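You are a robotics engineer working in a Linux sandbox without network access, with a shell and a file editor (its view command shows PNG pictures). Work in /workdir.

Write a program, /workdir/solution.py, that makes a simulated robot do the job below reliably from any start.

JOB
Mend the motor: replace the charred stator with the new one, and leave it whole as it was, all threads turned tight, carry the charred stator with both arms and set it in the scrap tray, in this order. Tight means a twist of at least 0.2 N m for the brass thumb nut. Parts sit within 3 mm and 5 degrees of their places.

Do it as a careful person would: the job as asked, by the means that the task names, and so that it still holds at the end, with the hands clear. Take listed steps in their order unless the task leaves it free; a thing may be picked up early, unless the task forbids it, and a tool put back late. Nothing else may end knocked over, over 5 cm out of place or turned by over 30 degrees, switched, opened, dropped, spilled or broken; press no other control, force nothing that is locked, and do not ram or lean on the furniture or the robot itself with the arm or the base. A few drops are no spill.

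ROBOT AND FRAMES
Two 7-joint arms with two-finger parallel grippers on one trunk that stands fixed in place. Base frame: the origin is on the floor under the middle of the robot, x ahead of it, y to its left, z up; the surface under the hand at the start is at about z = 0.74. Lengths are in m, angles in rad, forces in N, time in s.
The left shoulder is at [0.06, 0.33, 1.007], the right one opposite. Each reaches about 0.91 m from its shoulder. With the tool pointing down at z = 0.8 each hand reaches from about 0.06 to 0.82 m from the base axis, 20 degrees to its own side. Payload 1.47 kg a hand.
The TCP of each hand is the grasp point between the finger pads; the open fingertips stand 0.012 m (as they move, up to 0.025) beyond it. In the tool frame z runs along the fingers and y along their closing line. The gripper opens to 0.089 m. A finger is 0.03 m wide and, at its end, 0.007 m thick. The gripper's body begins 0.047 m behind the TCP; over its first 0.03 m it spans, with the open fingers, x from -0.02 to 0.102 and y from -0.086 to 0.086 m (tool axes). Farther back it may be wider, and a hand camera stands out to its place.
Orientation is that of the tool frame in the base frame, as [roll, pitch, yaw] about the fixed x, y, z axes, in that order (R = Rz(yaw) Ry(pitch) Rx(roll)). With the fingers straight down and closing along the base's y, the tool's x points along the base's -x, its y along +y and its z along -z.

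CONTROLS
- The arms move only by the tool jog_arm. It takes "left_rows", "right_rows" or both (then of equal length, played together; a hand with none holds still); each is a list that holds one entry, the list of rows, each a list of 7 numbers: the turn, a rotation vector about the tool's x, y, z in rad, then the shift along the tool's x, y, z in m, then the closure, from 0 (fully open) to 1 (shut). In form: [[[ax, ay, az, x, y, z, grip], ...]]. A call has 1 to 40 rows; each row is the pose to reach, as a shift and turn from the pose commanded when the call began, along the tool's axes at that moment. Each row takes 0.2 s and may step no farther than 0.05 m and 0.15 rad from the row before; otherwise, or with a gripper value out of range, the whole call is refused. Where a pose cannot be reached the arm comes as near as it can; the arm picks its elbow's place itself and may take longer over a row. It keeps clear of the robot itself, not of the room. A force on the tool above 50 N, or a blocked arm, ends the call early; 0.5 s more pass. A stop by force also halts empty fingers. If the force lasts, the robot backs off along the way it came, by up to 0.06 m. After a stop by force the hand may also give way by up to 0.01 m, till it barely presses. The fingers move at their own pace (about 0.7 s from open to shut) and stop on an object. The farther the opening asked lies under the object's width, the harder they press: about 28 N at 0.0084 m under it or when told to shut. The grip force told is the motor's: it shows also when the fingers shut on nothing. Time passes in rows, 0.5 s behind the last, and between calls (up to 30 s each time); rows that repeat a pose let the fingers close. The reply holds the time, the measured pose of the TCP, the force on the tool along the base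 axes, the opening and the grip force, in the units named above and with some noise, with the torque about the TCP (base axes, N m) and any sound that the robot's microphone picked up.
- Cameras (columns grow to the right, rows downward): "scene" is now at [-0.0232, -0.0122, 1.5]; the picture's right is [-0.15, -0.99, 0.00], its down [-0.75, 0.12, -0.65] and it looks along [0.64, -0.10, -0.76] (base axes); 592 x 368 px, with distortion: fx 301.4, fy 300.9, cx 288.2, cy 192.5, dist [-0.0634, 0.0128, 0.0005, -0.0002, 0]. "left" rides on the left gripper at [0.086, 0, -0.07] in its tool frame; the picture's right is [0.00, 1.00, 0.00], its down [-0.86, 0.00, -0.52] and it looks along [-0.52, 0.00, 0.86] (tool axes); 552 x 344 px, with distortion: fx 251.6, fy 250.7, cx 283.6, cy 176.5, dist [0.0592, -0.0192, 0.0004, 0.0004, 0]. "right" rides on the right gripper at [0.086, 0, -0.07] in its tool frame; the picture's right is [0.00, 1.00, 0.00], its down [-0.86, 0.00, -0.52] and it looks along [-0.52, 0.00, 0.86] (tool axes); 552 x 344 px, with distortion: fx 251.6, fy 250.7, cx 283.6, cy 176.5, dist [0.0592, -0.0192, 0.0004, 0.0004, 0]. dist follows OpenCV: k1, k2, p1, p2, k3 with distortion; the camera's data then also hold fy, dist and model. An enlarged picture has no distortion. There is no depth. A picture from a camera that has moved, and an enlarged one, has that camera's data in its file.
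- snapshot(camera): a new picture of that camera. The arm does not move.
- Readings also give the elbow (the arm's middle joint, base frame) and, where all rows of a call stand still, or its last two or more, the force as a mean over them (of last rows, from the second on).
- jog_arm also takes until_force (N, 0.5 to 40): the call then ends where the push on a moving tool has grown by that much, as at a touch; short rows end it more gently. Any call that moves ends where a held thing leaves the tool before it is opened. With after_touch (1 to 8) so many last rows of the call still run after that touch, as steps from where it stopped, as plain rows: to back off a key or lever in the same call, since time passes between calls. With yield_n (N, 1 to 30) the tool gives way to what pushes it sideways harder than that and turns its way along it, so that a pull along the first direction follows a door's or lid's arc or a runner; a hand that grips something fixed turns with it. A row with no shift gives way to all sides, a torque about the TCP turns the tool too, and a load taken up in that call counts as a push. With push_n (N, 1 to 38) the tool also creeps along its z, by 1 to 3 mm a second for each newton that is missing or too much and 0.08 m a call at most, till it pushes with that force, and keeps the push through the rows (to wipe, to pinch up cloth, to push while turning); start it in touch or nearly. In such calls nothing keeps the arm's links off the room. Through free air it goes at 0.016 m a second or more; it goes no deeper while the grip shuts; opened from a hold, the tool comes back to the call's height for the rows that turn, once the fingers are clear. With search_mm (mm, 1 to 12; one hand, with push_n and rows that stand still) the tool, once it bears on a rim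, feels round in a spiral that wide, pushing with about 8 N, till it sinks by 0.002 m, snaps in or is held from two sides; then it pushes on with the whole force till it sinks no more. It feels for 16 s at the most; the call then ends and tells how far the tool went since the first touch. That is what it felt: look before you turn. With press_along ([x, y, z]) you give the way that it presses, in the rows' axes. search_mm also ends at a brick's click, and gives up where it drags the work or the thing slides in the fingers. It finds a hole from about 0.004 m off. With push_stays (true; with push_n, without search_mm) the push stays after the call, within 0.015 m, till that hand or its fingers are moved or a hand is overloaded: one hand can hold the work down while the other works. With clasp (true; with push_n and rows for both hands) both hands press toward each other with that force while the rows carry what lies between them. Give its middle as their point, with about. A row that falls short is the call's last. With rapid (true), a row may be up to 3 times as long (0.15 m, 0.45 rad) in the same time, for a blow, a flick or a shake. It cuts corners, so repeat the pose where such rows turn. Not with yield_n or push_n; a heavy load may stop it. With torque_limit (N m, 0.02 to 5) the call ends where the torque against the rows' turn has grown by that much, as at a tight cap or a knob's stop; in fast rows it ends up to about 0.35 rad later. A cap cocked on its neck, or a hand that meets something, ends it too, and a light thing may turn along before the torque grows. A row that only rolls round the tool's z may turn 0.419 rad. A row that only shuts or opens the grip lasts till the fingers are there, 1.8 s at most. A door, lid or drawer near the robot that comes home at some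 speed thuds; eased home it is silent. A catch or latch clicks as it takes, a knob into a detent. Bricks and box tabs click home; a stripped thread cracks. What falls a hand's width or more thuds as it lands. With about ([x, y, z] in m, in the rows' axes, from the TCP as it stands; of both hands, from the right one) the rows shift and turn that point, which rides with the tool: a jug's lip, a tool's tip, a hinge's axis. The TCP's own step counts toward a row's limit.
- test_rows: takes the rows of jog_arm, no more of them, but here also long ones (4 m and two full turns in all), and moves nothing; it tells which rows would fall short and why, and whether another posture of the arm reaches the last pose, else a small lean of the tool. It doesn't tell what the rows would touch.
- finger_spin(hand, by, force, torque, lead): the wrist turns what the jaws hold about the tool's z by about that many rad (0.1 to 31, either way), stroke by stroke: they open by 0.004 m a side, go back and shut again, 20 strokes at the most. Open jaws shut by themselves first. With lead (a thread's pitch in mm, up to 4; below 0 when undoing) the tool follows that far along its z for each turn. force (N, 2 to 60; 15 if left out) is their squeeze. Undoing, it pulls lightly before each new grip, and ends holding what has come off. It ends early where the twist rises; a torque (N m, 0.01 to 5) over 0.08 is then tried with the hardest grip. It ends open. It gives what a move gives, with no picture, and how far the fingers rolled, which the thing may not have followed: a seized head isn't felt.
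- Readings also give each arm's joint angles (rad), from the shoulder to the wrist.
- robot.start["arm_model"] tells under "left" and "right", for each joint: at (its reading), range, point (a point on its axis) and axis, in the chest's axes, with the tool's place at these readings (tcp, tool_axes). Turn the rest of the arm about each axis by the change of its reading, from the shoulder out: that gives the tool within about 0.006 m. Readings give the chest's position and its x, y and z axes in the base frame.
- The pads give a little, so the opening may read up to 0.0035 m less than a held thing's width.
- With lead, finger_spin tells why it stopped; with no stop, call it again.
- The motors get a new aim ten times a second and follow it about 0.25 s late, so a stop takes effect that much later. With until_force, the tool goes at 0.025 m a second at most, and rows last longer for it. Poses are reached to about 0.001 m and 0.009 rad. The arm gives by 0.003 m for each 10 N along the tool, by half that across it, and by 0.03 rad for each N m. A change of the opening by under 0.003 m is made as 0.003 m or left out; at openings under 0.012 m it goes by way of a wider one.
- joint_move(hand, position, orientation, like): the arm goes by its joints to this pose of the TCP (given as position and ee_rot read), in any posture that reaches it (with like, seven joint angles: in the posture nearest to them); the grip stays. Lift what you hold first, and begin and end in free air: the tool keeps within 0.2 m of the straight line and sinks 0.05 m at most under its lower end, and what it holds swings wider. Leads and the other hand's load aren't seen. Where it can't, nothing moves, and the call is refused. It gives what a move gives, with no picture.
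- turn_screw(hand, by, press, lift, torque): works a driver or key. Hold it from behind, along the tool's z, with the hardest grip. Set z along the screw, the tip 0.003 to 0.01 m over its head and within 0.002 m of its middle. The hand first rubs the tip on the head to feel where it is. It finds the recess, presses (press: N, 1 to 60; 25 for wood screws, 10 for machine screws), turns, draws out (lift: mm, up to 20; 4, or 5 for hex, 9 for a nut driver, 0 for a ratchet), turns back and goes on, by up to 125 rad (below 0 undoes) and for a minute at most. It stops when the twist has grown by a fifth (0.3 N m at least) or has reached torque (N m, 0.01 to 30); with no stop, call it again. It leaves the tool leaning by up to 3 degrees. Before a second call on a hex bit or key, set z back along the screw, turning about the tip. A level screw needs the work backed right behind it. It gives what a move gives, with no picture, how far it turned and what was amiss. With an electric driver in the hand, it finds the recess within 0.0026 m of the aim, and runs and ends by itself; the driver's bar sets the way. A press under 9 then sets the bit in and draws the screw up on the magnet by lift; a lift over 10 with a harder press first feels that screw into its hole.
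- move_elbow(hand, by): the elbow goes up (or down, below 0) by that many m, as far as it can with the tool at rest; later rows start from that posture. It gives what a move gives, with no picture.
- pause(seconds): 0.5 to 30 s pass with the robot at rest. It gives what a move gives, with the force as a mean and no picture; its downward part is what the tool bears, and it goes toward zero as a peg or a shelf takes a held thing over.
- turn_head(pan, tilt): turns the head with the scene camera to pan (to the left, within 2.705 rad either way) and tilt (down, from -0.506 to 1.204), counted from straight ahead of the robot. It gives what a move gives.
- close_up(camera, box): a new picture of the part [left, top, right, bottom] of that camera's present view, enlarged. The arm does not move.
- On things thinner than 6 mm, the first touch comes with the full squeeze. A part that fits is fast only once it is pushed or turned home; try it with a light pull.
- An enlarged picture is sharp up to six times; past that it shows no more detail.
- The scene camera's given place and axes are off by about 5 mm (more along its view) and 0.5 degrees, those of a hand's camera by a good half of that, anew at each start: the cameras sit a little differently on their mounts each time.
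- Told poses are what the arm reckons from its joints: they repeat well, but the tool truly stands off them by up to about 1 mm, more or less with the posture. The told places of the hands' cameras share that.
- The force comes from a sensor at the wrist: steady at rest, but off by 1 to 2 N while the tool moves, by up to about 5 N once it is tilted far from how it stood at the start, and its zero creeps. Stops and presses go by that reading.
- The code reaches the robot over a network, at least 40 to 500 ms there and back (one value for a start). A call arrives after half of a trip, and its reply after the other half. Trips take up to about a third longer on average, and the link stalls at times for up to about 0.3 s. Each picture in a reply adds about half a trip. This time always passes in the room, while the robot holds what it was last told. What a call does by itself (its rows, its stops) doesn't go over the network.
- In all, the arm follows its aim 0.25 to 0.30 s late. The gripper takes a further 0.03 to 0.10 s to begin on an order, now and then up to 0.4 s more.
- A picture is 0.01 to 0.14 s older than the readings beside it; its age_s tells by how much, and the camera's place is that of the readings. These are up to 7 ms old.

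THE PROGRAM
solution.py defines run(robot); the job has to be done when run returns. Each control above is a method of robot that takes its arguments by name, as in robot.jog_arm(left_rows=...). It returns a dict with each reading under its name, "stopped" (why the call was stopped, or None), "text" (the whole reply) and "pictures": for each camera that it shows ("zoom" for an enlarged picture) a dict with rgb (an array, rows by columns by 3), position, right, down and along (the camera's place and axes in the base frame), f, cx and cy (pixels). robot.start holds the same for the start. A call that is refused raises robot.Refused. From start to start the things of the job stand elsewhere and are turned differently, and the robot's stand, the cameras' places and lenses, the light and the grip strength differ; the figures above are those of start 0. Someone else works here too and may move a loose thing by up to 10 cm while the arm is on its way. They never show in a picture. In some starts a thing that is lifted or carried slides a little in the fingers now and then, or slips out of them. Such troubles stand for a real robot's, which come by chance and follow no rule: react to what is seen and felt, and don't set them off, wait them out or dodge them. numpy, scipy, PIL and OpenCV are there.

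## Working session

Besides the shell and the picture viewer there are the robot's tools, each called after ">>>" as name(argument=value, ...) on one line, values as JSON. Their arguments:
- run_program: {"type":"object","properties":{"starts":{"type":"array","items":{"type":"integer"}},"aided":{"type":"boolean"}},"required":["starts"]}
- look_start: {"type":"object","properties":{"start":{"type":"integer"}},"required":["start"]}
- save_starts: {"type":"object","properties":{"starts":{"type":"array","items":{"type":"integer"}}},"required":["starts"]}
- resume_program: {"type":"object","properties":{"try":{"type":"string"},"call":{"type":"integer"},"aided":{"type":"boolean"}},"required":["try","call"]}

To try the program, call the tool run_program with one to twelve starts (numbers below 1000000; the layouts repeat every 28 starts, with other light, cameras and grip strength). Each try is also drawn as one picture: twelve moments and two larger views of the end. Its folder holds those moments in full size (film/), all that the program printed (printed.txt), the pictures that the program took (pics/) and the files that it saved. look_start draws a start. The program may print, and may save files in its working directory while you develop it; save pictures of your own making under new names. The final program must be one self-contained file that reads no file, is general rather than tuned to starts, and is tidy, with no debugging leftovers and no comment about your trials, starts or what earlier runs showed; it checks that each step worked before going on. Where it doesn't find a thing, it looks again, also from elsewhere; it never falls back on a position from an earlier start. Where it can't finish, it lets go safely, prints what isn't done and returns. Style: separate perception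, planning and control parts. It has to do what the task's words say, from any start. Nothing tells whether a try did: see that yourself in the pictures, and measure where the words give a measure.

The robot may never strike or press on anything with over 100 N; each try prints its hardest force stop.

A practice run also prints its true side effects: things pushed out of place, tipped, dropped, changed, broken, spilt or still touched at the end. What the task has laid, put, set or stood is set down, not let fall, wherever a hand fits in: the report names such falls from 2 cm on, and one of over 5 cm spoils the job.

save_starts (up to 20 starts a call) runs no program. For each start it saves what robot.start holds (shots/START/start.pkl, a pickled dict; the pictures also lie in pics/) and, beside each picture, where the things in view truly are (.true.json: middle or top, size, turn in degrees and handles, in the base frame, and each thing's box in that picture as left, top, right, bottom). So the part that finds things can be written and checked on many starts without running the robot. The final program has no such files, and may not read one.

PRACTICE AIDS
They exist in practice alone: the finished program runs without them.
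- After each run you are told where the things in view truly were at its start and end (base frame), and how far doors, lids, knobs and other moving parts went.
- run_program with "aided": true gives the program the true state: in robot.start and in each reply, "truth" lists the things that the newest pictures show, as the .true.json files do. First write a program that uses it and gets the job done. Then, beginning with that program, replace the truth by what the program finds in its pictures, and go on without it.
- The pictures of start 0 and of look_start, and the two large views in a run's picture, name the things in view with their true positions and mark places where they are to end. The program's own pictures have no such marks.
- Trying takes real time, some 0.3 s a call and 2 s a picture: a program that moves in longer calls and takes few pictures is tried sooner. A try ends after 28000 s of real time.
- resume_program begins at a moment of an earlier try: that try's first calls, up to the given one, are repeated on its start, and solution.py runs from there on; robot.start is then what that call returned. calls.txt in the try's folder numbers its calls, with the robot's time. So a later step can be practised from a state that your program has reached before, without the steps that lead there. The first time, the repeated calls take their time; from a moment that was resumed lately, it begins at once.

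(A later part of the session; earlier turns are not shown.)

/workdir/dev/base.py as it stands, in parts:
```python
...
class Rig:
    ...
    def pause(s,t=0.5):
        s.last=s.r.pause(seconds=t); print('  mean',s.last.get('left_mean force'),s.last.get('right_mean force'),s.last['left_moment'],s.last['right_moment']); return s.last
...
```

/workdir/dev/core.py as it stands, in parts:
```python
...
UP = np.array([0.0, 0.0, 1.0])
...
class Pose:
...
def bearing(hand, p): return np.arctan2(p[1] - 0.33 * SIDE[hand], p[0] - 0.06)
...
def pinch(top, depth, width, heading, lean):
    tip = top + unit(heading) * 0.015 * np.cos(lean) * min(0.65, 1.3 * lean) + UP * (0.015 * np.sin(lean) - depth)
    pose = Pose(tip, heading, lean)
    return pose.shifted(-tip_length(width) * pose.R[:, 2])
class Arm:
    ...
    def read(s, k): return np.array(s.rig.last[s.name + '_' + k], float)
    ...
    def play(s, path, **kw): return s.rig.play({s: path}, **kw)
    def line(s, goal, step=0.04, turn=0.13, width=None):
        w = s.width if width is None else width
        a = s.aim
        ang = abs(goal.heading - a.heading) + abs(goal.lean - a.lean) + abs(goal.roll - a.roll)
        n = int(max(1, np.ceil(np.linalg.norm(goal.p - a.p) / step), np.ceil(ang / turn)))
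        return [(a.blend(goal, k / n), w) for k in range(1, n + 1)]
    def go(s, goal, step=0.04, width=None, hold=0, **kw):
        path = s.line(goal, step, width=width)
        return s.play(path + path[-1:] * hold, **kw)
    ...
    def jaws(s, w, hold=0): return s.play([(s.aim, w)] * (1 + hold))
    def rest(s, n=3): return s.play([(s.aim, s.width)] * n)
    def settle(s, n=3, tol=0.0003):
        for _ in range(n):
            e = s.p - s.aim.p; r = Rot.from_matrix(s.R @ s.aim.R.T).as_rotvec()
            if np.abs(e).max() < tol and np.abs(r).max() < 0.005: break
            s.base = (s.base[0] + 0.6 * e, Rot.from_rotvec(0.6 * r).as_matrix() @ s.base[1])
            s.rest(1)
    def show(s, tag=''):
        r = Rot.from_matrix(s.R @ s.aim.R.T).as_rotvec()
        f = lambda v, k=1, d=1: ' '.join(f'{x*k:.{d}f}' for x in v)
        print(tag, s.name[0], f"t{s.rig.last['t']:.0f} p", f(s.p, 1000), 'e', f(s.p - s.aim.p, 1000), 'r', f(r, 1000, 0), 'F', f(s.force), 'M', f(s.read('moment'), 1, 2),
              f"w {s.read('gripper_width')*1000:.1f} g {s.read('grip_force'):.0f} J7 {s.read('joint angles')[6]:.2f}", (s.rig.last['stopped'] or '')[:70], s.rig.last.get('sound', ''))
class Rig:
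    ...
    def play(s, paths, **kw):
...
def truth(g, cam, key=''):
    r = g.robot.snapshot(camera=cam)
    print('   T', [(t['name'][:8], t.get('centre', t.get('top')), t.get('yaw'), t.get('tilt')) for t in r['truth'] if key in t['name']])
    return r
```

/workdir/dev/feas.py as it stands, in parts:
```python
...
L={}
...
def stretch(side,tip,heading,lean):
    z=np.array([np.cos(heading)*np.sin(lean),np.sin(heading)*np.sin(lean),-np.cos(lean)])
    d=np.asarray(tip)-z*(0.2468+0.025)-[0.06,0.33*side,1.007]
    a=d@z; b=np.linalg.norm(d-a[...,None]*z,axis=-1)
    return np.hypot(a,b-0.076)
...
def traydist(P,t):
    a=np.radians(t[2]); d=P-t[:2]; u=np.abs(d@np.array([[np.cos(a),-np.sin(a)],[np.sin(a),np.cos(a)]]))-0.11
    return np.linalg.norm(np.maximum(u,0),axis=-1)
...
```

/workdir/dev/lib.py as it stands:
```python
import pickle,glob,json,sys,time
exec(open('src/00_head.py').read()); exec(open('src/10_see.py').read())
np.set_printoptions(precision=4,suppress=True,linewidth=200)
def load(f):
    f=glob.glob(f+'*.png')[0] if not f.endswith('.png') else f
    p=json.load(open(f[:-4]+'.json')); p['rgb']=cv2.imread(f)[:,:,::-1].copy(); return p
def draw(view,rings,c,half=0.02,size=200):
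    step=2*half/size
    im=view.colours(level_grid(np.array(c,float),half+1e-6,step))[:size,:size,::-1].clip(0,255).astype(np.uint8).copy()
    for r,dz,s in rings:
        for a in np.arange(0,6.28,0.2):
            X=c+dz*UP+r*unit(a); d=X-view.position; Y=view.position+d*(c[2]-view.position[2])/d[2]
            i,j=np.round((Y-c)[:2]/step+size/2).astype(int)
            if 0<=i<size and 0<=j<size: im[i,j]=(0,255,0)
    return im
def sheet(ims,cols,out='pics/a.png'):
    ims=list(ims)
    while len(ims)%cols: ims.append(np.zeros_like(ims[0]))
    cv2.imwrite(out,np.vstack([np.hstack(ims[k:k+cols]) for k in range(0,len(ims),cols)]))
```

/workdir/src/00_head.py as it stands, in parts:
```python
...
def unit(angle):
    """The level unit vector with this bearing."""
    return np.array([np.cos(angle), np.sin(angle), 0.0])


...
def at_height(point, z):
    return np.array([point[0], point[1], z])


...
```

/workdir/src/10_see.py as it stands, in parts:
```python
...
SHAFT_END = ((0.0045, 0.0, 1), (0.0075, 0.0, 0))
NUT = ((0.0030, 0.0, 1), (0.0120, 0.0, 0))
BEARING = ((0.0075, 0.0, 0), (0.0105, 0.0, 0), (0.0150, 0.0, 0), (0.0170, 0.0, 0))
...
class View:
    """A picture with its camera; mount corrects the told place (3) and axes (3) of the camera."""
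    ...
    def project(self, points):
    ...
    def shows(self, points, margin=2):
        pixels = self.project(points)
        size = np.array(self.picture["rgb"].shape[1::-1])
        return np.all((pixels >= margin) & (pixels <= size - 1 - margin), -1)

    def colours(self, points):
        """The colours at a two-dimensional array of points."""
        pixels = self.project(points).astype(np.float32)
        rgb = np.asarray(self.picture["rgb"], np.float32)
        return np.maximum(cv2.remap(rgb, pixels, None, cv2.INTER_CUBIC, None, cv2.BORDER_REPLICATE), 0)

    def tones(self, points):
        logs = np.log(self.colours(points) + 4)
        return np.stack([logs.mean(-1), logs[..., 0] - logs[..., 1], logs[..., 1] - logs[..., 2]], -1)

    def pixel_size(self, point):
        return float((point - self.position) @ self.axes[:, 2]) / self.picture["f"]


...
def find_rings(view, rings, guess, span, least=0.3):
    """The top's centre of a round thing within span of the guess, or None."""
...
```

View /workdir/pics/a.png

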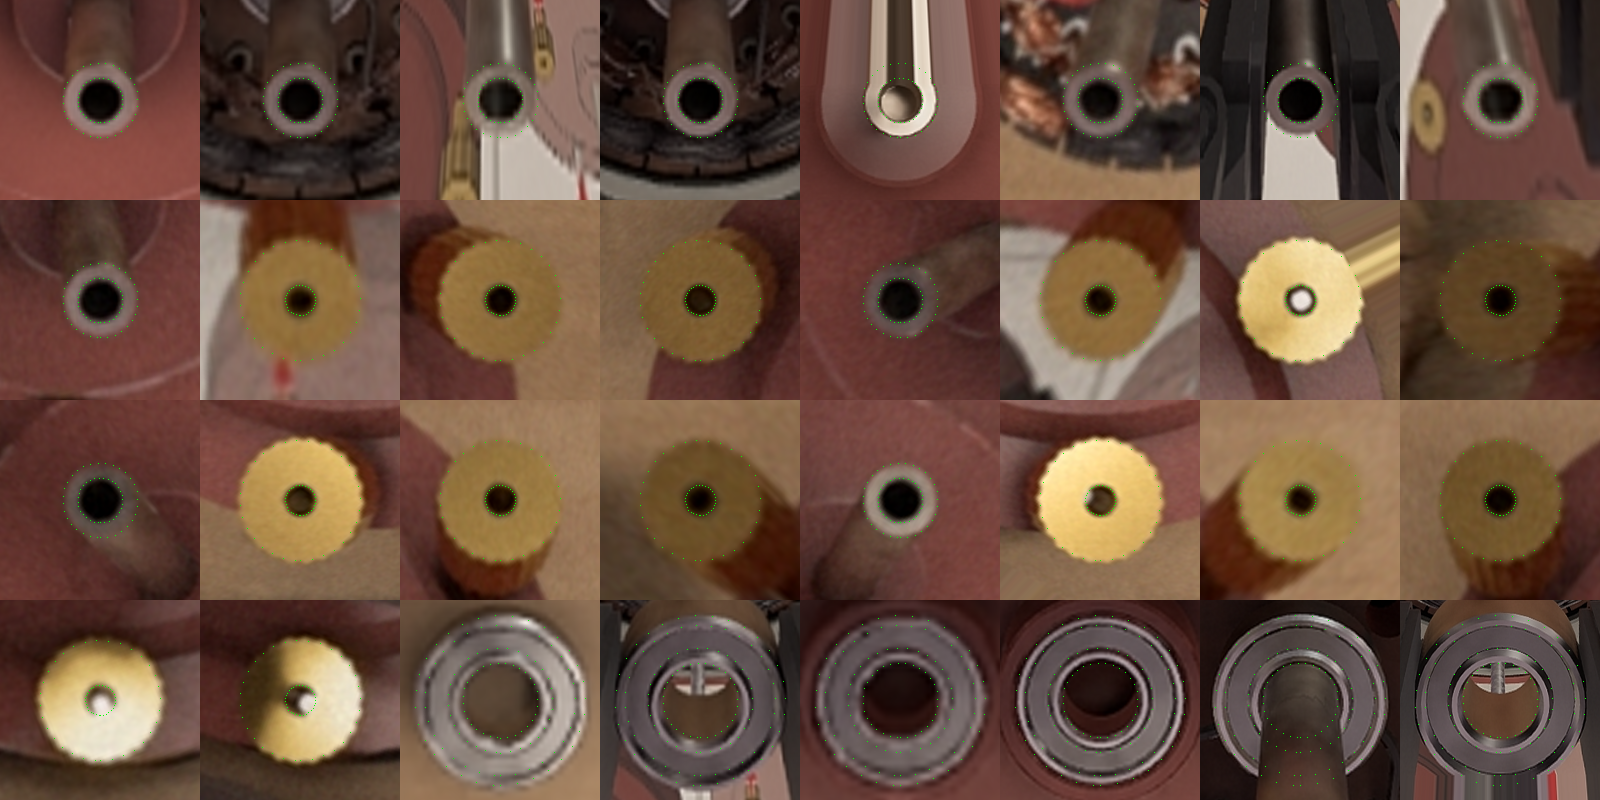

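```bash
cd /workdir && cat > dev/t_hough.py <<'E'
exec(open('dev/lib.py').read())
def hough(f,c,rs,zs,n=8):
    v=View(load(f)); A=np.arange(180)*2*np.pi/180; N=np.array([unit(a) for a in A]); T=np.array([unit(a+np.pi/2) for a in A]); H=np.zeros((len(zs),len(rs)))
    for i,z in enumerate(zs):
        P=at_height(c,z)+rs[:,None,None]*N[None]; d=0.6*v.pixel_size(at_height(c,z))
        gn=((v.tones(P+d*N)-v.tones(P-d*N))**2).sum(-1); gt=((v.tones(P+d*T)-v.tones(P-d*T))**2).sum(-1)
        H[i]=(((gn-gt)/(gn+gt+0.05**2))*v.shows(P)).mean(1)
    from scipy.ndimage import maximum_filter
    pk=np.argwhere((H==maximum_filter(H,(9,5)))); pk=sorted(pk,key=lambda p:-H[tuple(p)])[:n]
    print(f[5:],' '.join(f'(r{rs[j]*1000:.1f} z{zs[i]*1000:.1f} {H[i,j]:.2f})' for i,j in pk))
def C(f,R,g): return find_rings(View(load(f)),R,np.array(g),0.012,least=0)
m=[0.605,-0.08]
rs=np.arange(0.006,0.11,0.00025)
for f in ('runs/007_start0/pics/184','runs/007_start0/pics/202','runs/007_start0/pics/208'):
    hough(f,C(f,SHAFT_END,[*m,0.865]),rs,np.arange(0.74,0.835,0.0005),12)
f='runs/013_start7/pics/032'; hough(f,C(f,SHAFT_END,[0.701,-0.031,0.865]),rs,np.arange(0.74,0.835,0.0005),10)
f='runs/013_start7/pics/047'; hough(f,C(f,SHAFT_END,[0.648,-0.247,0.874]),rs,np.arange(0.74,0.835,0.0005),10)
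f='runs/008_start0/pics/256'; hough(f,C(f,SHAFT_END,[0.578,-0.356,0.964]),rs,np.arange(0.84,0.92,0.0005),10)
f='runs/008_start0/pics/244'; hough(f,C(f,SHAFT_END,[0.475,0.03,0.88]),rs,np.arange(0.74,0.835,0.0005),10)
for f in ('runs/008_start0/pics/248','runs/008_start0/pics/247'):
    c=C(f,((0.098,0,0),),[*m,0.793]); print(c); hough(f,c,rs,np.arange(0.74,0.80,0.0005),14)
rs=np.arange(0.005,0.02,0.0001)
for f,g in (('runs/008_start0/pics/217',[*m,0.9]),('runs/008_start0/pics/216',[*m,0.9]),('runs/008_start0/pics/224',[0.4597,-0.3995,0.751]),('runs/008_start0/pics/248',[*m,0.765])):
    c=C(f,BEARING,g); v=View(load(f)); N=np.array([unit(a) for a in np.arange(90)*np.pi/45])
    print(' '.join(str(int(x)) for x in np.median(v.colours(c+np.arange(0.006,0.019,0.0004)[:,None,None]*N[None]).mean(-1),1)))
f='runs/007_start0/pics/195'; v=View(load(f)); print(v.position)
# calibration
V=pickle.load(open('runs/013_start7/views.pkl','rb'))
for i,(h,l,r) in enumerate(V): print(i,h,l[h+'_position'],l[h+'_joint angles'])
E
python3 dev/t_hough.py; grep -n '^l' runs/007_start0/printed.txt | cut -c1-110 | tail -12
```

```text
007_start0/pics/184 (r99.8 z794.0 0.81) (r77.8 z798.0 0.76) (r23.0 z826.5 0.72) (r71.5 z803.5 0.64) (r20.8 z827.5 0.62) (r71.0 z807.0 0.62) (r25.8 z818.0 0.46) (r9.3 z829.5 0.45) (r7.8 z826.0 0.43) (r27.0 z815.5 0.40) (r76.3 z820.5 0.40) (r80.5 z794.5 0.39)
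007_start0/pics/202 (r78.0 z791.5 0.96) (r85.0 z792.5 0.91) (r78.3 z788.5 0.90) (r94.8 z792.5 0.83) (r76.8 z788.5 0.82) (r17.5 z808.5 0.77) (r98.8 z792.0 0.75) (r15.8 z809.0 0.74) (r93.3 z793.0 0.74) (r93.3 z790.5 0.73) (r92.5 z791.5 0.72) (r14.8 z809.0 0.71)
007_start0/pics/208 (r15.8 z809.5 0.74) (r17.8 z808.0 0.72) (r16.8 z809.5 0.68) (r8.8 z809.5 0.61) (r62.3 z789.5 0.61) (r14.8 z808.5 0.59) (r61.5 z797.0 0.57) (r9.8 z809.5 0.56) (r63.0 z788.5 0.55) (r60.8 z799.5 0.55) (r62.3 z793.0 0.55) (r60.8 z791.5 0.54)
013_start7/pics/032 (r97.8 z797.0 0.78) (r76.5 z800.5 0.64) (r70.0 z808.5 0.64) (r8.5 z829.5 0.48) (r73.8 z804.5 0.43) (r22.5 z825.5 0.42) (r20.8 z822.0 0.36) (r77.8 z818.5 0.35) (r71.3 z824.0 0.34) (r20.5 z828.5 0.33)
013_start7/pics/047 (r76.0 z798.0 0.83) (r9.5 z807.0 0.58) (r63.8 z814.0 0.53) (r63.0 z815.0 0.52) (r71.8 z804.0 0.50) (r69.8 z806.0 0.50) (r67.3 z809.5 0.50) (r68.3 z808.0 0.49) (r66.3 z811.0 0.46) (r59.8 z799.0 0.46)
008_start0/pics/256 (r76.0 z887.0 0.56) (r9.3 z896.5 0.54) (r7.5 z899.0 0.45) (r60.3 z896.0 0.43) (r61.8 z892.0 0.43) (r61.0 z902.0 0.41) (r59.3 z892.0 0.39) (r68.8 z891.0 0.39) (r76.8 z880.5 0.39) (r60.0 z889.5 0.38)
008_start0/pics/244 (r69.0 z806.0 0.53) (r68.8 z812.0 0.49) (r57.3 z818.5 0.45) (r65.5 z824.0 0.43) (r61.5 z818.5 0.43) (r52.3 z832.0 0.43) (r67.8 z789.0 0.42) (r60.8 z824.0 0.42) (r67.0 z822.0 0.42) (r64.0 z813.0 0.42)
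[ 0.6064 -0.0804  0.793 ]
008_start0/pics/248 (r16.8 z761.0 0.98) (r8.8 z761.0 0.98) (r9.5 z761.0 0.98) (r15.8 z761.0 0.98) (r10.8 z760.0 0.92) (r14.8 z760.5 0.90) (r18.5 z761.0 0.85) (r17.8 z758.5 0.84) (r21.8 z760.0 0.82) (r7.3 z752.0 0.80) (r20.8 z760.5 0.75) (r77.8 z792.5 0.70) (r18.5 z754.0 0.70) (r84.8 z793.0 0.69)
[ 0.6057 -0.0805  0.793 ]
008_start0/pics/247 (r78.0 z791.0 0.97) (r8.3 z761.5 0.96) (r17.0 z761.5 0.94) (r84.3 z793.5 0.90) (r19.0 z761.5 0.87) (r94.3 z793.0 0.86) (r19.8 z755.5 0.83) (r9.5 z756.5 0.82) (r18.3 z758.5 0.80) (r75.8 z771.5 0.80) (r98.0 z793.5 0.80) (r76.3 z775.0 0.79) (r92.8 z792.5 0.78) (r92.8 z799.5 0.76)
70 71 71 71 71 67 89 115 114 118 91 56 90 83 83 83 82 83 83 82 82 84 42 83 89 78 74 78 71 57 57 57 56
58 58 59 61 63 74 94 95 81 84 79 77 84 86 84 83 83 82 81 80 80 78 75 77 77 67 65 74 72 57 57 58 56
61 59 57 59 71 92 116 129 143 134 120 114 119 125 132 136 138 137 137 136 133 127 119 117 109 122 136 128 111 91 90 94 100
24 25 22 31 40 41 89 148 143 81 49 73 100 98 96 94 95 95 97 98 94 82 51 63 123 154 115 42 30 41 49 58 57
[ 0.5191 -0.0808  1.0093]
0 right [0.6804, -0.0414, 0.93] [0.833, 0.654, -0.529, 1.393, 0.316, 0.934, -3.061]
1 right [0.6025, -0.0558, 0.8514] [0.75, 0.45, -0.286, 1.895, 0.079, 0.56, -2.89]
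2 right [0.6021, -0.0562, 0.9415] [0.801, 0.323, -0.347, 1.803, 0.047, 0.78, -2.88]
3 right [0.6993, -0.0331, 0.9185] [0.478, 1.134, -0.204, 0.429, 0.188, 1.587, -2.95]
4 right [0.699, -0.0328, 0.9188] [0.469, 1.133, -0.159, 0.429, 0.147, 1.585, -1.641]
5 right [0.6992, -0.0325, 0.9193] [0.468, 1.133, -0.15, 0.428, 0.141, 1.585, -0.342]
6 right [0.699, -0.0326, 0.9186] [0.483, 1.162, -0.26, 0.38, 0.239, 1.611, 0.946]
7 right [0.699, -0.0326, 0.9186] [0.483, 1.162, -0.26, 0.38, 0.239, 1.611, 0.946]
8 right [0.699, -0.0329, 0.9216] [0.48, 1.169, -0.257, 0.36, 0.237, 1.621, 0.948]
9 right [0.6984, -0.033, 0.9218] [0.4, 1.075, 0.127, 0.525, -0.112, 1.541, -1.581]
10 right [0.6983, -0.0332, 0.9214] [0.243, 1.21, 1.0, 0.436, -0.915, 1.676, -3.068]
11 right [0.6287, -0.2471, 0.95] [-0.764, 0.764, 1.285, 1.574, -0.749, 1.37, -2.241]
12 left [0.6802, 0.317, 0.9297] [0.33, 0.588, -0.426, 1.388, 0.241, 1.222, -3.056]
13 left [0.6288, 0.3417, 0.8999] [0.524, 0.464, -0.646, 1.724, 0.318, 1.054, -2.028]
14 left [0.6278, 0.3406, 0.7801] [0.461, 0.653, -0.546, 1.805, 0.452, 0.812, -2.114]
15 left [0.5798, 0.3294, 0.9304] [0.63, 0.257, -0.686, 1.894, 0.187, 1.061, -3.074]
2:l t 313.3 at [0.55, -0.0, 0.9993] [-3.141, -0.002, 3.142] F [0.2, 0.3, 0.5] M [-0.04, 0.02, 0.0] w 0.0887 0.
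3:l t 315.4 at [0.605, -0.0801, 0.9203] [-3.141, 0.0, 3.142] F [-0.4, -0.1, 0.4] M [0.02, -0.07, 0.0] w 0.07 0
4:l t 317.7 at [0.605, -0.0794, 0.8399] [-3.141, 0.0, 3.142] F [0.2, -0.5, 0.8] M [0.07, 0.03, -0.01] w 0.07 0
5:l t 319.0 at [0.6047, -0.0806, 0.8401] [-3.141, 0.0, 3.142] F [0.2, -0.3, 0.4] M [0.04, 0.01, 0.0] w 0.07 0.
7:l t 322.4 at [0.6054, -0.0804, 0.8402] [-3.141, 0.0, 3.142] F [-0.5, 0.4, 0.4] M [-0.27, -0.09, -0.02] w 0.0
8:l t 325.5 at [0.6052, -0.0804, 0.8598] [-3.141, 0.0, 3.142] F [0.1, -0.1, -2.9] M [0.01, 0.0, -0.01] w 0.044
10:l t 328.7 at [0.6052, -0.08, 0.94] [-3.141, 0.0, 3.142] F [-0.2, -0.3, -2.7] M [0.05, -0.04, 0.0] w 0.0448 
24:l t 333.7 at [0.5606, 0.2498, 0.9811] [-3.141, 0.0, 3.142] F [0.3, -0.1, -2.9] M [0.02, 0.04, -0.01] w 0.04
```

```bash
cd /workdir
cat > dev/t_cal.py <<'E'
exec(open('dev/lib.py').read())
V=pickle.load(open('runs/013_start7/views.pkl','rb'))
m7=np.array([0.701,-0.031,0])
obs=[]
for i in range(3,11):
    p=V[i][2]['pictures']['right']; v=View(p)
    G=[(SHAFT_END,at_height(m7,0.865))]+[(NUT,at_height(m7+0.088*unit(a),0.825)) for a in (0,2.094,-2.094)]
    o=[]
    for k,(R,g) in enumerate(G):
        c=find_rings(v,R,g,0.014,0.6)
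        if c is not None: o.append((k,v.project(c)))
    obs.append((p,o))
def pts(q): return [np.r_[q[:2],0.865]+[q[3],q[4],0]]+[np.r_[q[:2],0.825]+0.088*unit(q[2]+a) for a in (0,2.0944,-2.0944)]
def solve(idx,fs=False):
    def res(x):
        P=pts(x[6:11]); r=[]
        for i in idx:
            p,o=obs[i]; p=dict(p); p['f']*=1+x[11]; p['fy']*=1+x[11]; v=View(p,x[:6])
            for k,u in o: r+=list((v.project(P[k])-u)/0.3)
        return np.r_[r,x[:3]/0.003,x[3:6]/0.006,x[9:11]/0.0003,x[11]/(0.01 if fs else 1e-6)]
    s=least_squares(res,np.r_[np.zeros(6),m7[:2],0,0,0,0],x_scale=0.001)
    print(idx,np.round(s.x*1000,2),'rms px',round(0.3*np.sqrt(np.mean(s.fun[:-9]**2)),2)); return s
solve([0,1,2,3]); solve([0,1,2,3],True); solve([0,2,3]); solve([0,2]); solve([1,3]); solve([5,6,7]); s=solve(list(range(8)))
for p,o in obs:
    v=View(p,s.x[:6]); P=pts(s.x[6:11])
    print([np.round((find_rings(v,SHAFT_END if k==0 else NUT,P[k],0.005)-P[k])[:2]*1000,2) for k,_ in o])
E
python3 dev/t_cal.py
```

```text
[0, 1, 2, 3] [  2.54  -3.08  -2.24  -3.27   1.    -0.45 701.23 -32.28 -37.28   0.11  -0.04  -0.  ] rms px 0.11
[0, 1, 2, 3] [  2.54  -3.07  -2.17  -3.19   1.    -0.45 701.23 -32.28 -37.28   0.11  -0.04  -0.43] rms px 0.11
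[0, 2, 3] [  2.53  -3.01  -2.22  -2.81   1.04  -0.43 701.24 -32.29 -37.35   0.09  -0.04  -0.  ] rms px 0.11
[0, 2] [  2.56  -3.01  -2.16  -2.64   0.75  -0.58 701.2  -32.28 -37.3    0.09  -0.07  -0.  ] rms px 0.1
[1, 3] [  2.49  -2.99  -2.31  -2.96   1.31  -0.19 701.25 -32.29 -37.27   0.09  -0.01  -0.  ] rms px 0.08
[5, 6, 7] [  2.52  -3.27  -2.25  -3.49   1.41  -0.38 701.2  -32.21 -37.22   0.17  -0.04   0.  ] rms px 0.11
[0, 1, 2, 3, 4, 5, 6, 7] [  2.51  -3.15  -2.26  -3.38   1.25  -0.46 701.23 -32.26 -37.18   0.14  -0.03   0.  ] rms px 0.14
[array([ 0.02, -0.05]), array([-0.08, -0.16]), array([-0.07,  0.05]), array([-0.15,  0.11])]
[array([-0.02,  0.02]), array([-0.08,  0.11]), array([-0.05,  0.  ]), array([-0.02,  0.21])]
[array([-0.11, -0.1 ]), array([0.06, 0.02]), array([-0.07, -0.05]), array([ 0.04, -0.15])]
[array([ 0.02, -0.  ]), array([-0.01, -0.14]), array([ 0.12, -0.03]), array([ 0.27, -0.08])]
[array([ 0.03, -0.01]), array([ 0.  , -0.13]), array([0.08, 0.03]), array([ 0.28, -0.09])]
[array([-0.18,  0.24]), array([-0.19,  0.09]), array([-0.16,  0.3 ]), array([0.03, 0.12])]
[array([ 0.1 , -0.12]), array([0.05, 0.05]), array([0.01, 0.01]), array([-0.05,  0.02])]
[array([ 0.17, -0.01]), array([ 0.05, -0.16]), array([-0.05,  0.05]), array([ 0.1 , -0.01])]
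```

```bash
cd /workdir && cat > dev/feas2.py <<'E'
exec(open('dev/feas.py').read().split("if __name__")[0])
def pairs(G,zs):
    best=np.full(len(G),9.0); arg=np.zeros(len(G))
    for psi in np.radians(np.arange(55,121,5)):
        w=np.zeros(len(G))
        for z in zs:
            for side in (1,-1):
                l=np.radians(45 if side==-1 else 30); d=0.02 if side==-1 else 0.057
                w=np.maximum(w,stretch(side,np.c_[G,np.full(len(G),z-d)],psi+(np.pi if side>0 else 0),l))
        arg[w<best]=np.degrees(psi); best=np.minimum(best,w)
    return best,arg
for s,l in L.items():
    m=np.array(l['m'][:2]); t=np.array(l['t']); n=np.array(l['n'][:2])
    G=np.stack(np.meshgrid(m[0]+np.arange(-0.17,0.0,0.005),m[1]+np.arange(0,0.3,0.005)),-1).reshape(-1,2)
    cP=np.minimum(np.linalg.norm(G-m,axis=1)-0.176,(G[:,0]-m[0]+0.195)-0.015)
    D=np.stack(np.meshgrid(np.arange(-0.2,0.11,0.01),np.arange(-0.2,0.11,0.01)),-1).reshape(-1,2); T=t[:2]+D
    u=T-[0.06,-0.33]; drop=T-0.015*u/np.linalg.norm(u,axis=1)[:,None]
    st,psi=pairs(drop,(0.864,0.905)); a=np.radians(t[2]); ext=0.11*(abs(np.cos(a))+abs(np.sin(a)))
    R=[]
    for k in np.flatnonzero((st<0.628)&(T[:,0]-ext>m[0]-0.195)):
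        tt=np.r_[T[k],t[2]]; cm=traydist(m,tt)-0.10
        c=np.minimum(cP,traydist(G,tt)-0.076); j=c.argmax(); cc=min(c[j],cm)
        R.append((min(cc,0.02)-0.03*np.linalg.norm(D[k]),round(cc,3),np.round(D[k],2),np.round(G[j]-m,3),psi[k]))
    print(s,m,np.round(t,2),max(R,key=lambda r:r[0])[1:])
E
python3 dev/feas2.py
```

```text
0 [ 0.605 -0.08 ] [  0.59   0.2  -94.  ] (np.float64(0.02), array([0.02, 0.02]), array([-0.16 ,  0.115]), np.float64(65.0))
1 [ 0.655 -0.03 ] [   0.68    0.28 -121.  ] (np.float64(0.035), array([0., 0.]), array([-0.145,  0.155]), np.float64(59.99999999999999))
2 [ 0.655 -0.13 ] [  0.74   0.14 -95.  ] (np.float64(0.038), array([0., 0.]), array([-0.14 ,  0.295]), np.float64(80.0))
3 [ 0.705 -0.13 ] [   0.77    0.16 -105.  ] (np.float64(0.023), array([-0.03,  0.  ]), array([-0.155,  0.125]), np.float64(80.0))
4 [ 0.655 -0.08 ] [  0.71   0.33 -80.  ] (np.float64(0.04), array([-0.03, -0.03]), array([-0.14 ,  0.165]), np.float64(55.0))
5 [ 0.655 -0.08 ] [   0.74    0.29 -104.  ] (np.float64(0.037), array([-0.04, -0.03]), array([-0.14,  0.16]), np.float64(65.0))
6 [ 0.605 -0.13 ] [  0.64   0.24 -71.  ] (np.float64(0.041), array([0., 0.]), array([-0.135,  0.17 ]), np.float64(65.0))
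7 [ 0.705 -0.03 ] [   0.73    0.32 -103.  ] (np.float64(0.023), array([-0.04, -0.04]), array([-0.155,  0.125]), np.float64(59.99999999999999))
8 [ 0.655 -0.03 ] [  0.68   0.4  -91.  ] (np.float64(0.034), array([-0.05, -0.06]), array([-0.145,  0.155]), np.float64(55.0))
9 [ 0.705 -0.13 ] [  0.68   0.18 -74.  ] (np.float64(0.02), array([0.01, 0.  ]), array([-0.16 ,  0.115]), np.float64(75.0))
10 [ 0.705 -0.18 ] [  0.79   0.25 -63.  ] (np.float64(0.045), array([-0.07, -0.04]), array([-0.135,  0.175]), np.float64(75.0))
11 [ 0.655 -0.13 ] [   0.63    0.22 -101.  ] (np.float64(0.033), array([0., 0.]), array([-0.145,  0.15 ]), np.float64(65.0))
12 [0.605 0.02 ] [   0.61    0.41 -117.  ] (np.float64(0.04), array([-0.02, -0.03]), array([-0.14 ,  0.165]), np.float64(55.0))
13 [ 0.655 -0.13 ] [  0.71   0.22 -80.  ] (np.float64(0.04), array([0., 0.]), array([-0.135,  0.17 ]), np.float64(70.0))
14 [ 0.655 -0.03 ] [  0.73   0.29 -94.  ] (np.float64(0.026), array([-0.04, -0.01]), array([-0.15 ,  0.135]), np.float64(59.99999999999999))
15 [ 0.705 -0.18 ] [  0.71   0.23 -58.  ] (np.float64(0.049), array([0., 0.]), array([-0.13 ,  0.185]), np.float64(70.0))
16 [ 0.705 -0.08 ] [   0.67    0.23 -101.  ] (np.float64(0.023), array([0., 0.]), array([-0.155,  0.125]), np.float64(65.0))
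17 [ 0.705 -0.13 ] [  0.8    0.17 -72.  ] (np.float64(0.03), array([-0.06, -0.02]), array([-0.15 ,  0.145]), np.float64(80.0))
18 [ 0.705 -0.08 ] [  0.74   0.31 -68.  ] (np.float64(0.03), array([-0.05, -0.03]), array([-0.15 ,  0.145]), np.float64(59.99999999999999))
19 [ 0.655 -0.08 ] [  0.62   0.24 -73.  ] (np.float64(0.02), array([0.01, 0.01]), array([-0.16 ,  0.115]), np.float64(65.0))
20 [0.655 0.02 ] [  0.73   0.38 -94.  ] (np.float64(0.02), array([-0.08, -0.05]), array([-0.16 ,  0.115]), np.float64(55.0))
21 [ 0.705 -0.08 ] [   0.72    0.22 -105.  ] (np.float64(0.023), array([0., 0.]), array([-0.155,  0.125]), np.float64(70.0))
22 [ 0.655 -0.03 ] [   0.64    0.32 -116.  ] (np.float64(0.039), array([0., 0.]), array([-0.14 ,  0.165]), np.float64(55.0))
23 [ 0.705 -0.08 ] [  0.75   0.3  -95.  ] (np.float64(0.03), array([-0.06, -0.02]), array([-0.145,  0.15 ]), np.float64(59.99999999999999))
24 [ 0.705 -0.18 ] [  0.73   0.12 -91.  ] (np.float64(0.022), array([0., 0.]), array([-0.155,  0.125]), np.float64(80.0))
25 [ 0.605 -0.03 ] [  0.64   0.29 -74.  ] (np.float64(0.031), array([0., 0.]), array([-0.145,  0.15 ]), np.float64(55.0))
26 [ 0.655 -0.03 ] [   0.65    0.24 -102.  ] (np.float64(0.02), array([0.  , 0.02]), array([-0.16 ,  0.115]), np.float64(59.99999999999999))
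27 [ 0.655 -0.13 ] [  0.71   0.22 -89.  ] (np.float64(0.037), array([0., 0.]), array([-0.14 ,  0.165]), np.float64(70.0))
```

```bash
cd /workdir && cat > dev/f6.py <<'E'
def run(robot):
    g=Rig(robot); a=g.right
    n=np.array([t['centre'] for t in robot.start['truth'] if t['name']=='new stator'][0]); top=np.r_[n[:2],0.874]; az=bearing('right',top)
    g.play({a:a.line(Pose([0.5,-0.3,1.0],0.3)),g.left:g.left.line(Pose([0.42,0.36,1.0],0.0))})
    P=lambda dz=0:pinch(top+dz*UP,0.038,0.015,az,0.15)
    a.go(P(0.06),width=0.035); a.go(P(),0.02); a.settle(); a.jaws(0); a.rest(); a.show('grip')
    a.go(P(0.012),0.003); a.rest(); a.show('up'); truth(g,'right','new')
    robot.pause(seconds=8); truth(g,'right','new')
    a.go(P(0.05),0.02); a.go(P(0.012),0.02); a.show('shaken'); truth(g,'right','new')
    a.go(P(-0.003),0.003,until_force=12); a.show('down'); a.jaws(0.035)
    g.left.jaws(0); g.left.show()
E
cat dev/core.py dev/f6.py > solution.py
```

```text
(no output)
```

>>> run_program(starts=[7,35,63], aided=true)

```text
start 7: the program ran to its end; ended at 32 s after 19 calls; force stops 1, the hardest at 52 N; side effects: none; picture: runs/019_start7/film.png
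truly, at the start (base frame, m): new stator middle [0.648, -0.247, 0.814], turned -73.0 degrees; maroon top cover middle [0.705, -0.03, 0.811], turned -90.0 degrees; brass thumb nut middle [0.793, -0.03, 0.811], turned -90.0 degrees; brass thumb nut middle [0.661, 0.046, 0.811], turned -90.0 degrees; brass thumb nut middle [0.661, -0.106, 0.811], turned -90.0 degrees; charred stator middle [0.705, -0.03, 0.805], turned -90.0 degrees; scrap top [0.734, 0.317, 0.744], turned -103.0 degrees; round stator block middle [0.648, -0.247, 0.755], turned -73.0 degrees; maroon motor housing middle [0.705, -0.03, 0.775], turned -90.0 degrees
truly, at the end (base frame, m): new stator middle [0.647, -0.25, 0.814], turned -71.0 degrees; maroon top cover middle [0.705, -0.03, 0.811], turned -90.0 degrees; brass thumb nut middle [0.793, -0.03, 0.811], turned -90.0 degrees; brass thumb nut middle [0.661, 0.046, 0.811], turned -90.0 degrees; brass thumb nut middle [0.661, -0.106, 0.811], turned -90.0 degrees; charred stator middle [0.705, -0.03, 0.805], turned -90.0 degrees; scrap top [0.734, 0.317, 0.744], turned -103.0 degrees; round stator block middle [0.648, -0.248, 0.755], turned -73.0 degrees; maroon motor housing middle [0.705, -0.03, 0.775], turned -90.0 degrees; round stator block middle [0.778, -0.448, 0.755], turned -71.0 degrees; motor leaflet middle [0.927, -0.161, 0.873], turned -90.0 degrees; scrap tray middle [0.734, 0.317, 0.757], turned -103.0 degrees
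grip r t13 p 647.0 -247.7 862.1 e -0.2 -0.6 -0.9 r 4 -6 1 F -2.1 -0.6 0.2 M -0.02 0.07 -0.01 w 14.9 g 21 J7 -0.29  
up r t16 p 647.3 -247.2 870.3 e 0.1 -0.1 -4.7 r 4 -1 1 F -0.6 0.6 -12.6 M -0.01 0.00 -0.01 w 14.9 g 21 J7 -0.28  
   T [('new stat', [0.647, -0.247, 0.814], -71.0, 0)]
   T [('new stat', [0.647, -0.247, 0.814], -71.0, 0)]
shaken r t27 p 648.8 -247.6 900.1 e 1.6 -0.5 25.1 r 0 -5 -0 F -16.5 -1.1 38.6 M -0.15 0.71 -0.03 w 0.0 g 15 J7 -0.26  
   T [('new stat', [0.647, -0.25, 0.814], -71.0, 0)]
down r t29 p 649.5 -247.6 900.1 e 0.0 0.0 0.0 r 0 0 0 F -2.9 0.0 4.2 M 0.02 0.13 0.00 w 0.0 g 17 J7 -0.26 stopped in row 4 (right hand): the force on the tool passed its limit  
 l t32 p 419.9 359.8 999.8 e -0.1 -0.2 -0.2 r -2 2 -5 F -0.0 -0.1 -0.3 M 0.00 0.01 -0.01 w 0.0 g 16 J7 -0.03

start 35: the program ran to its end; ended at 36 s after 16 calls; force stops 0; side effects: none; picture: runs/019_start35/film.png
truly, at the start (base frame, m): new stator middle [0.648, -0.247, 0.814], turned -73.0 degrees; maroon top cover middle [0.705, -0.03, 0.811], turned -90.0 degrees; brass thumb nut middle [0.793, -0.03, 0.811], turned -90.0 degrees; brass thumb nut middle [0.661, 0.046, 0.811], turned -90.0 degrees; brass thumb nut middle [0.661, -0.106, 0.811], turned -90.0 degrees; charred stator middle [0.705, -0.03, 0.805], turned -90.0 degrees; scrap top [0.734, 0.317, 0.744], turned -103.0 degrees; scrap tray middle [0.734, 0.317, 0.757], turned -103.0 degrees; maroon motor housing middle [0.705, -0.03, 0.775], turned -90.0 degrees
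truly, at the end (base frame, m): new stator middle [0.648, -0.247, 0.814], turned -72.0 degrees; maroon top cover middle [0.705, -0.03, 0.811], turned -90.0 degrees; brass thumb nut middle [0.793, -0.03, 0.811], turned -90.0 degrees; brass thumb nut middle [0.661, 0.046, 0.811], turned -90.0 degrees; brass thumb nut middle [0.661, -0.106, 0.811], turned -90.0 degrees; charred stator middle [0.705, -0.03, 0.805], turned -90.0 degrees; scrap top [0.734, 0.317, 0.744], turned -103.0 degrees; round stator block middle [0.648, -0.248, 0.755], turned -73.0 degrees; maroon motor housing middle [0.705, -0.03, 0.775], turned -90.0 degrees; round stator block middle [0.778, -0.448, 0.755], turned -71.0 degrees; motor leaflet middle [0.927, -0.161, 0.873], turned -90.0 degrees; scrap tray middle [0.734, 0.317, 0.757], turned -103.0 degrees
grip r t12 p 647.1 -247.6 863.0 e -0.1 -0.5 0.0 r -4 1 1 F -0.2 -0.8 0.1 M 0.00 0.00 0.01 w 14.8 g 28 J7 0.12  
up r t17 p 647.3 -247.6 875.3 e 0.1 -0.5 0.3 r -3 7 1 F -0.2 -0.1 -16.7 M 0.02 0.00 0.00 w 14.8 g 28 J7 0.11  
   T [('new stat', [0.648, -0.248, 0.826], -72.0, 0)]
   T [('new stat', [0.648, -0.248, 0.826], -72.0, 0)]
shaken r t29 p 647.6 -247.1 875.7 e 0.4 0.0 0.7 r -3 7 1 F -0.3 -0.1 -16.7 M 0.02 -0.02 0.01 w 14.8 g 28 J7 0.10  
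   T [('new stat', [0.648, -0.247, 0.826], -72.0, 0)]
down r t32 p 648.5 -247.7 864.0 e 1.3 -0.6 4.0 r -2 5 1 F -1.5 -0.4 -12.4 M 0.04 -0.02 0.01 w 14.8 g 28 J7 0.11  
 l t36 p 420.2 359.8 999.4 e 0.2 -0.2 -0.6 r -2 -2 -2 F 0.1 -0.4 -0.6 M 0.06 0.01 0.01 w 0.0 g 23 J7 0.11

start 63: the program ran to its end; ended at 30 s after 17 calls; force stops 0; side effects: none; picture: runs/019_start63/film.png
truly, at the start (base frame, m): new stator middle [0.648, -0.248, 0.814], turned -73.0 degrees; maroon top cover middle [0.705, -0.03, 0.811], turned -90.0 degrees; brass thumb nut middle [0.792, -0.03, 0.811], turned -90.0 degrees; brass thumb nut middle [0.661, 0.046, 0.811], turned -90.0 degrees; brass thumb nut middle [0.661, -0.106, 0.811], turned -90.0 degrees; charred stator middle [0.705, -0.03, 0.805], turned -90.0 degrees; scrap top [0.734, 0.317, 0.744], turned -103.0 degrees; scrap tray middle [0.734, 0.317, 0.757], turned -103.0 degrees; maroon motor housing middle [0.705, -0.03, 0.775], turned -90.0 degrees
truly, at the end (base frame, m): new stator middle [0.644, -0.247, 0.814], turned -71.0 degrees; maroon top cover middle [0.705, -0.03, 0.811], turned -90.0 degrees; brass thumb nut middle [0.792, -0.03, 0.811], turned -90.0 degrees; brass thumb nut middle [0.661, 0.046, 0.811], turned -90.0 degrees; brass thumb nut middle [0.661, -0.106, 0.811], turned -90.0 degrees; charred stator middle [0.705, -0.03, 0.805], turned -90.0 degrees; scrap top [0.734, 0.317, 0.744], turned -103.0 degrees; round stator block middle [0.647, -0.247, 0.755], turned -73.0 degrees; maroon motor housing middle [0.705, -0.03, 0.775], turned -90.0 degrees; round stator block middle [0.778, -0.448, 0.755], turned -71.0 degrees; motor leaflet middle [0.927, -0.162, 0.873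], turned -90.0 degrees; scrap tray middle [0.734, 0.317, 0.757], turned -103.0 degrees
grip r t12 p 647.5 -248.6 863.0 e 0.3 -0.5 0.0 r 1 -2 -2 F 2.7 -0.3 -0.0 M -0.02 -0.03 -0.05 w 14.9 g 28 J7 -0.15  
up r t15 p 646.5 -248.1 868.8 e -0.7 0.0 -6.2 r -1 5 -1 F -0.6 0.2 -15.2 M 0.01 0.00 0.00 w 14.9 g 28 J7 -0.14  
   T [('new stat', [0.646, -0.247, 0.814], -71.0, 0)]
   T [('new stat', [0.646, -0.247, 0.814], -71.0, 0)]
shaken r t26 p 649.4 -249.1 901.1 e 0.0 0.0 0.0 r -1 -0 0 F 0.3 0.4 0.1 M -0.04 0.06 -0.01 w 0.0 g 23 J7 -0.13 stopped in row 2 (right hand): the held thing left the tool; the comma 
   T [('new stat', [0.644, -0.247, 0.814], -71.0, 0)]
down r t28 p 648.8 -248.1 899.9 e 0.0 0.0 0.0 r 2 0 -0 F 0.0 0.0 0.0 M 0.00 -0.01 0.00 w 0.0 g 23 J7 -0.13 stopped in row 5 (right hand): the force on the tool changed by as muc 
 l t30 p 420.1 360.3 999.8 e 0.1 0.3 -0.2 r 0 2 -3 F -0.4 0.2 -0.0 M -0.04 -0.08 0.01 w 0.0 g 22 J7 0.17
```

```bash
cd /workdir; ls -l --time-style=full-iso runs/019*/printed.txt runs/019*/solution.py
```

```text
-rw-r--r-- 1 agent agent  722 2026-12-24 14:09:01.303356886 +0000 runs/019_start35/printed.txt
-rw-r--r-- 1 agent agent 6183 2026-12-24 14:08:28.012824494 +0000 runs/019_start35/solution.py
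-rw-r--r-- 1 agent agent  860 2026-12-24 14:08:57.883499089 +0000 runs/019_start63/printed.txt
-rw-r--r-- 1 agent agent 6183 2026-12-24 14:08:27.759423763 +0000 runs/019_start63/solution.py
-rw-r--r-- 1 agent agent  799 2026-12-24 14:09:00.074830357 +0000 runs/019_start7/printed.txt
-rw-r--r-- 1 agent agent 6183 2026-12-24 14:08:26.925189096 +0000 runs/019_start7/solution.py
```

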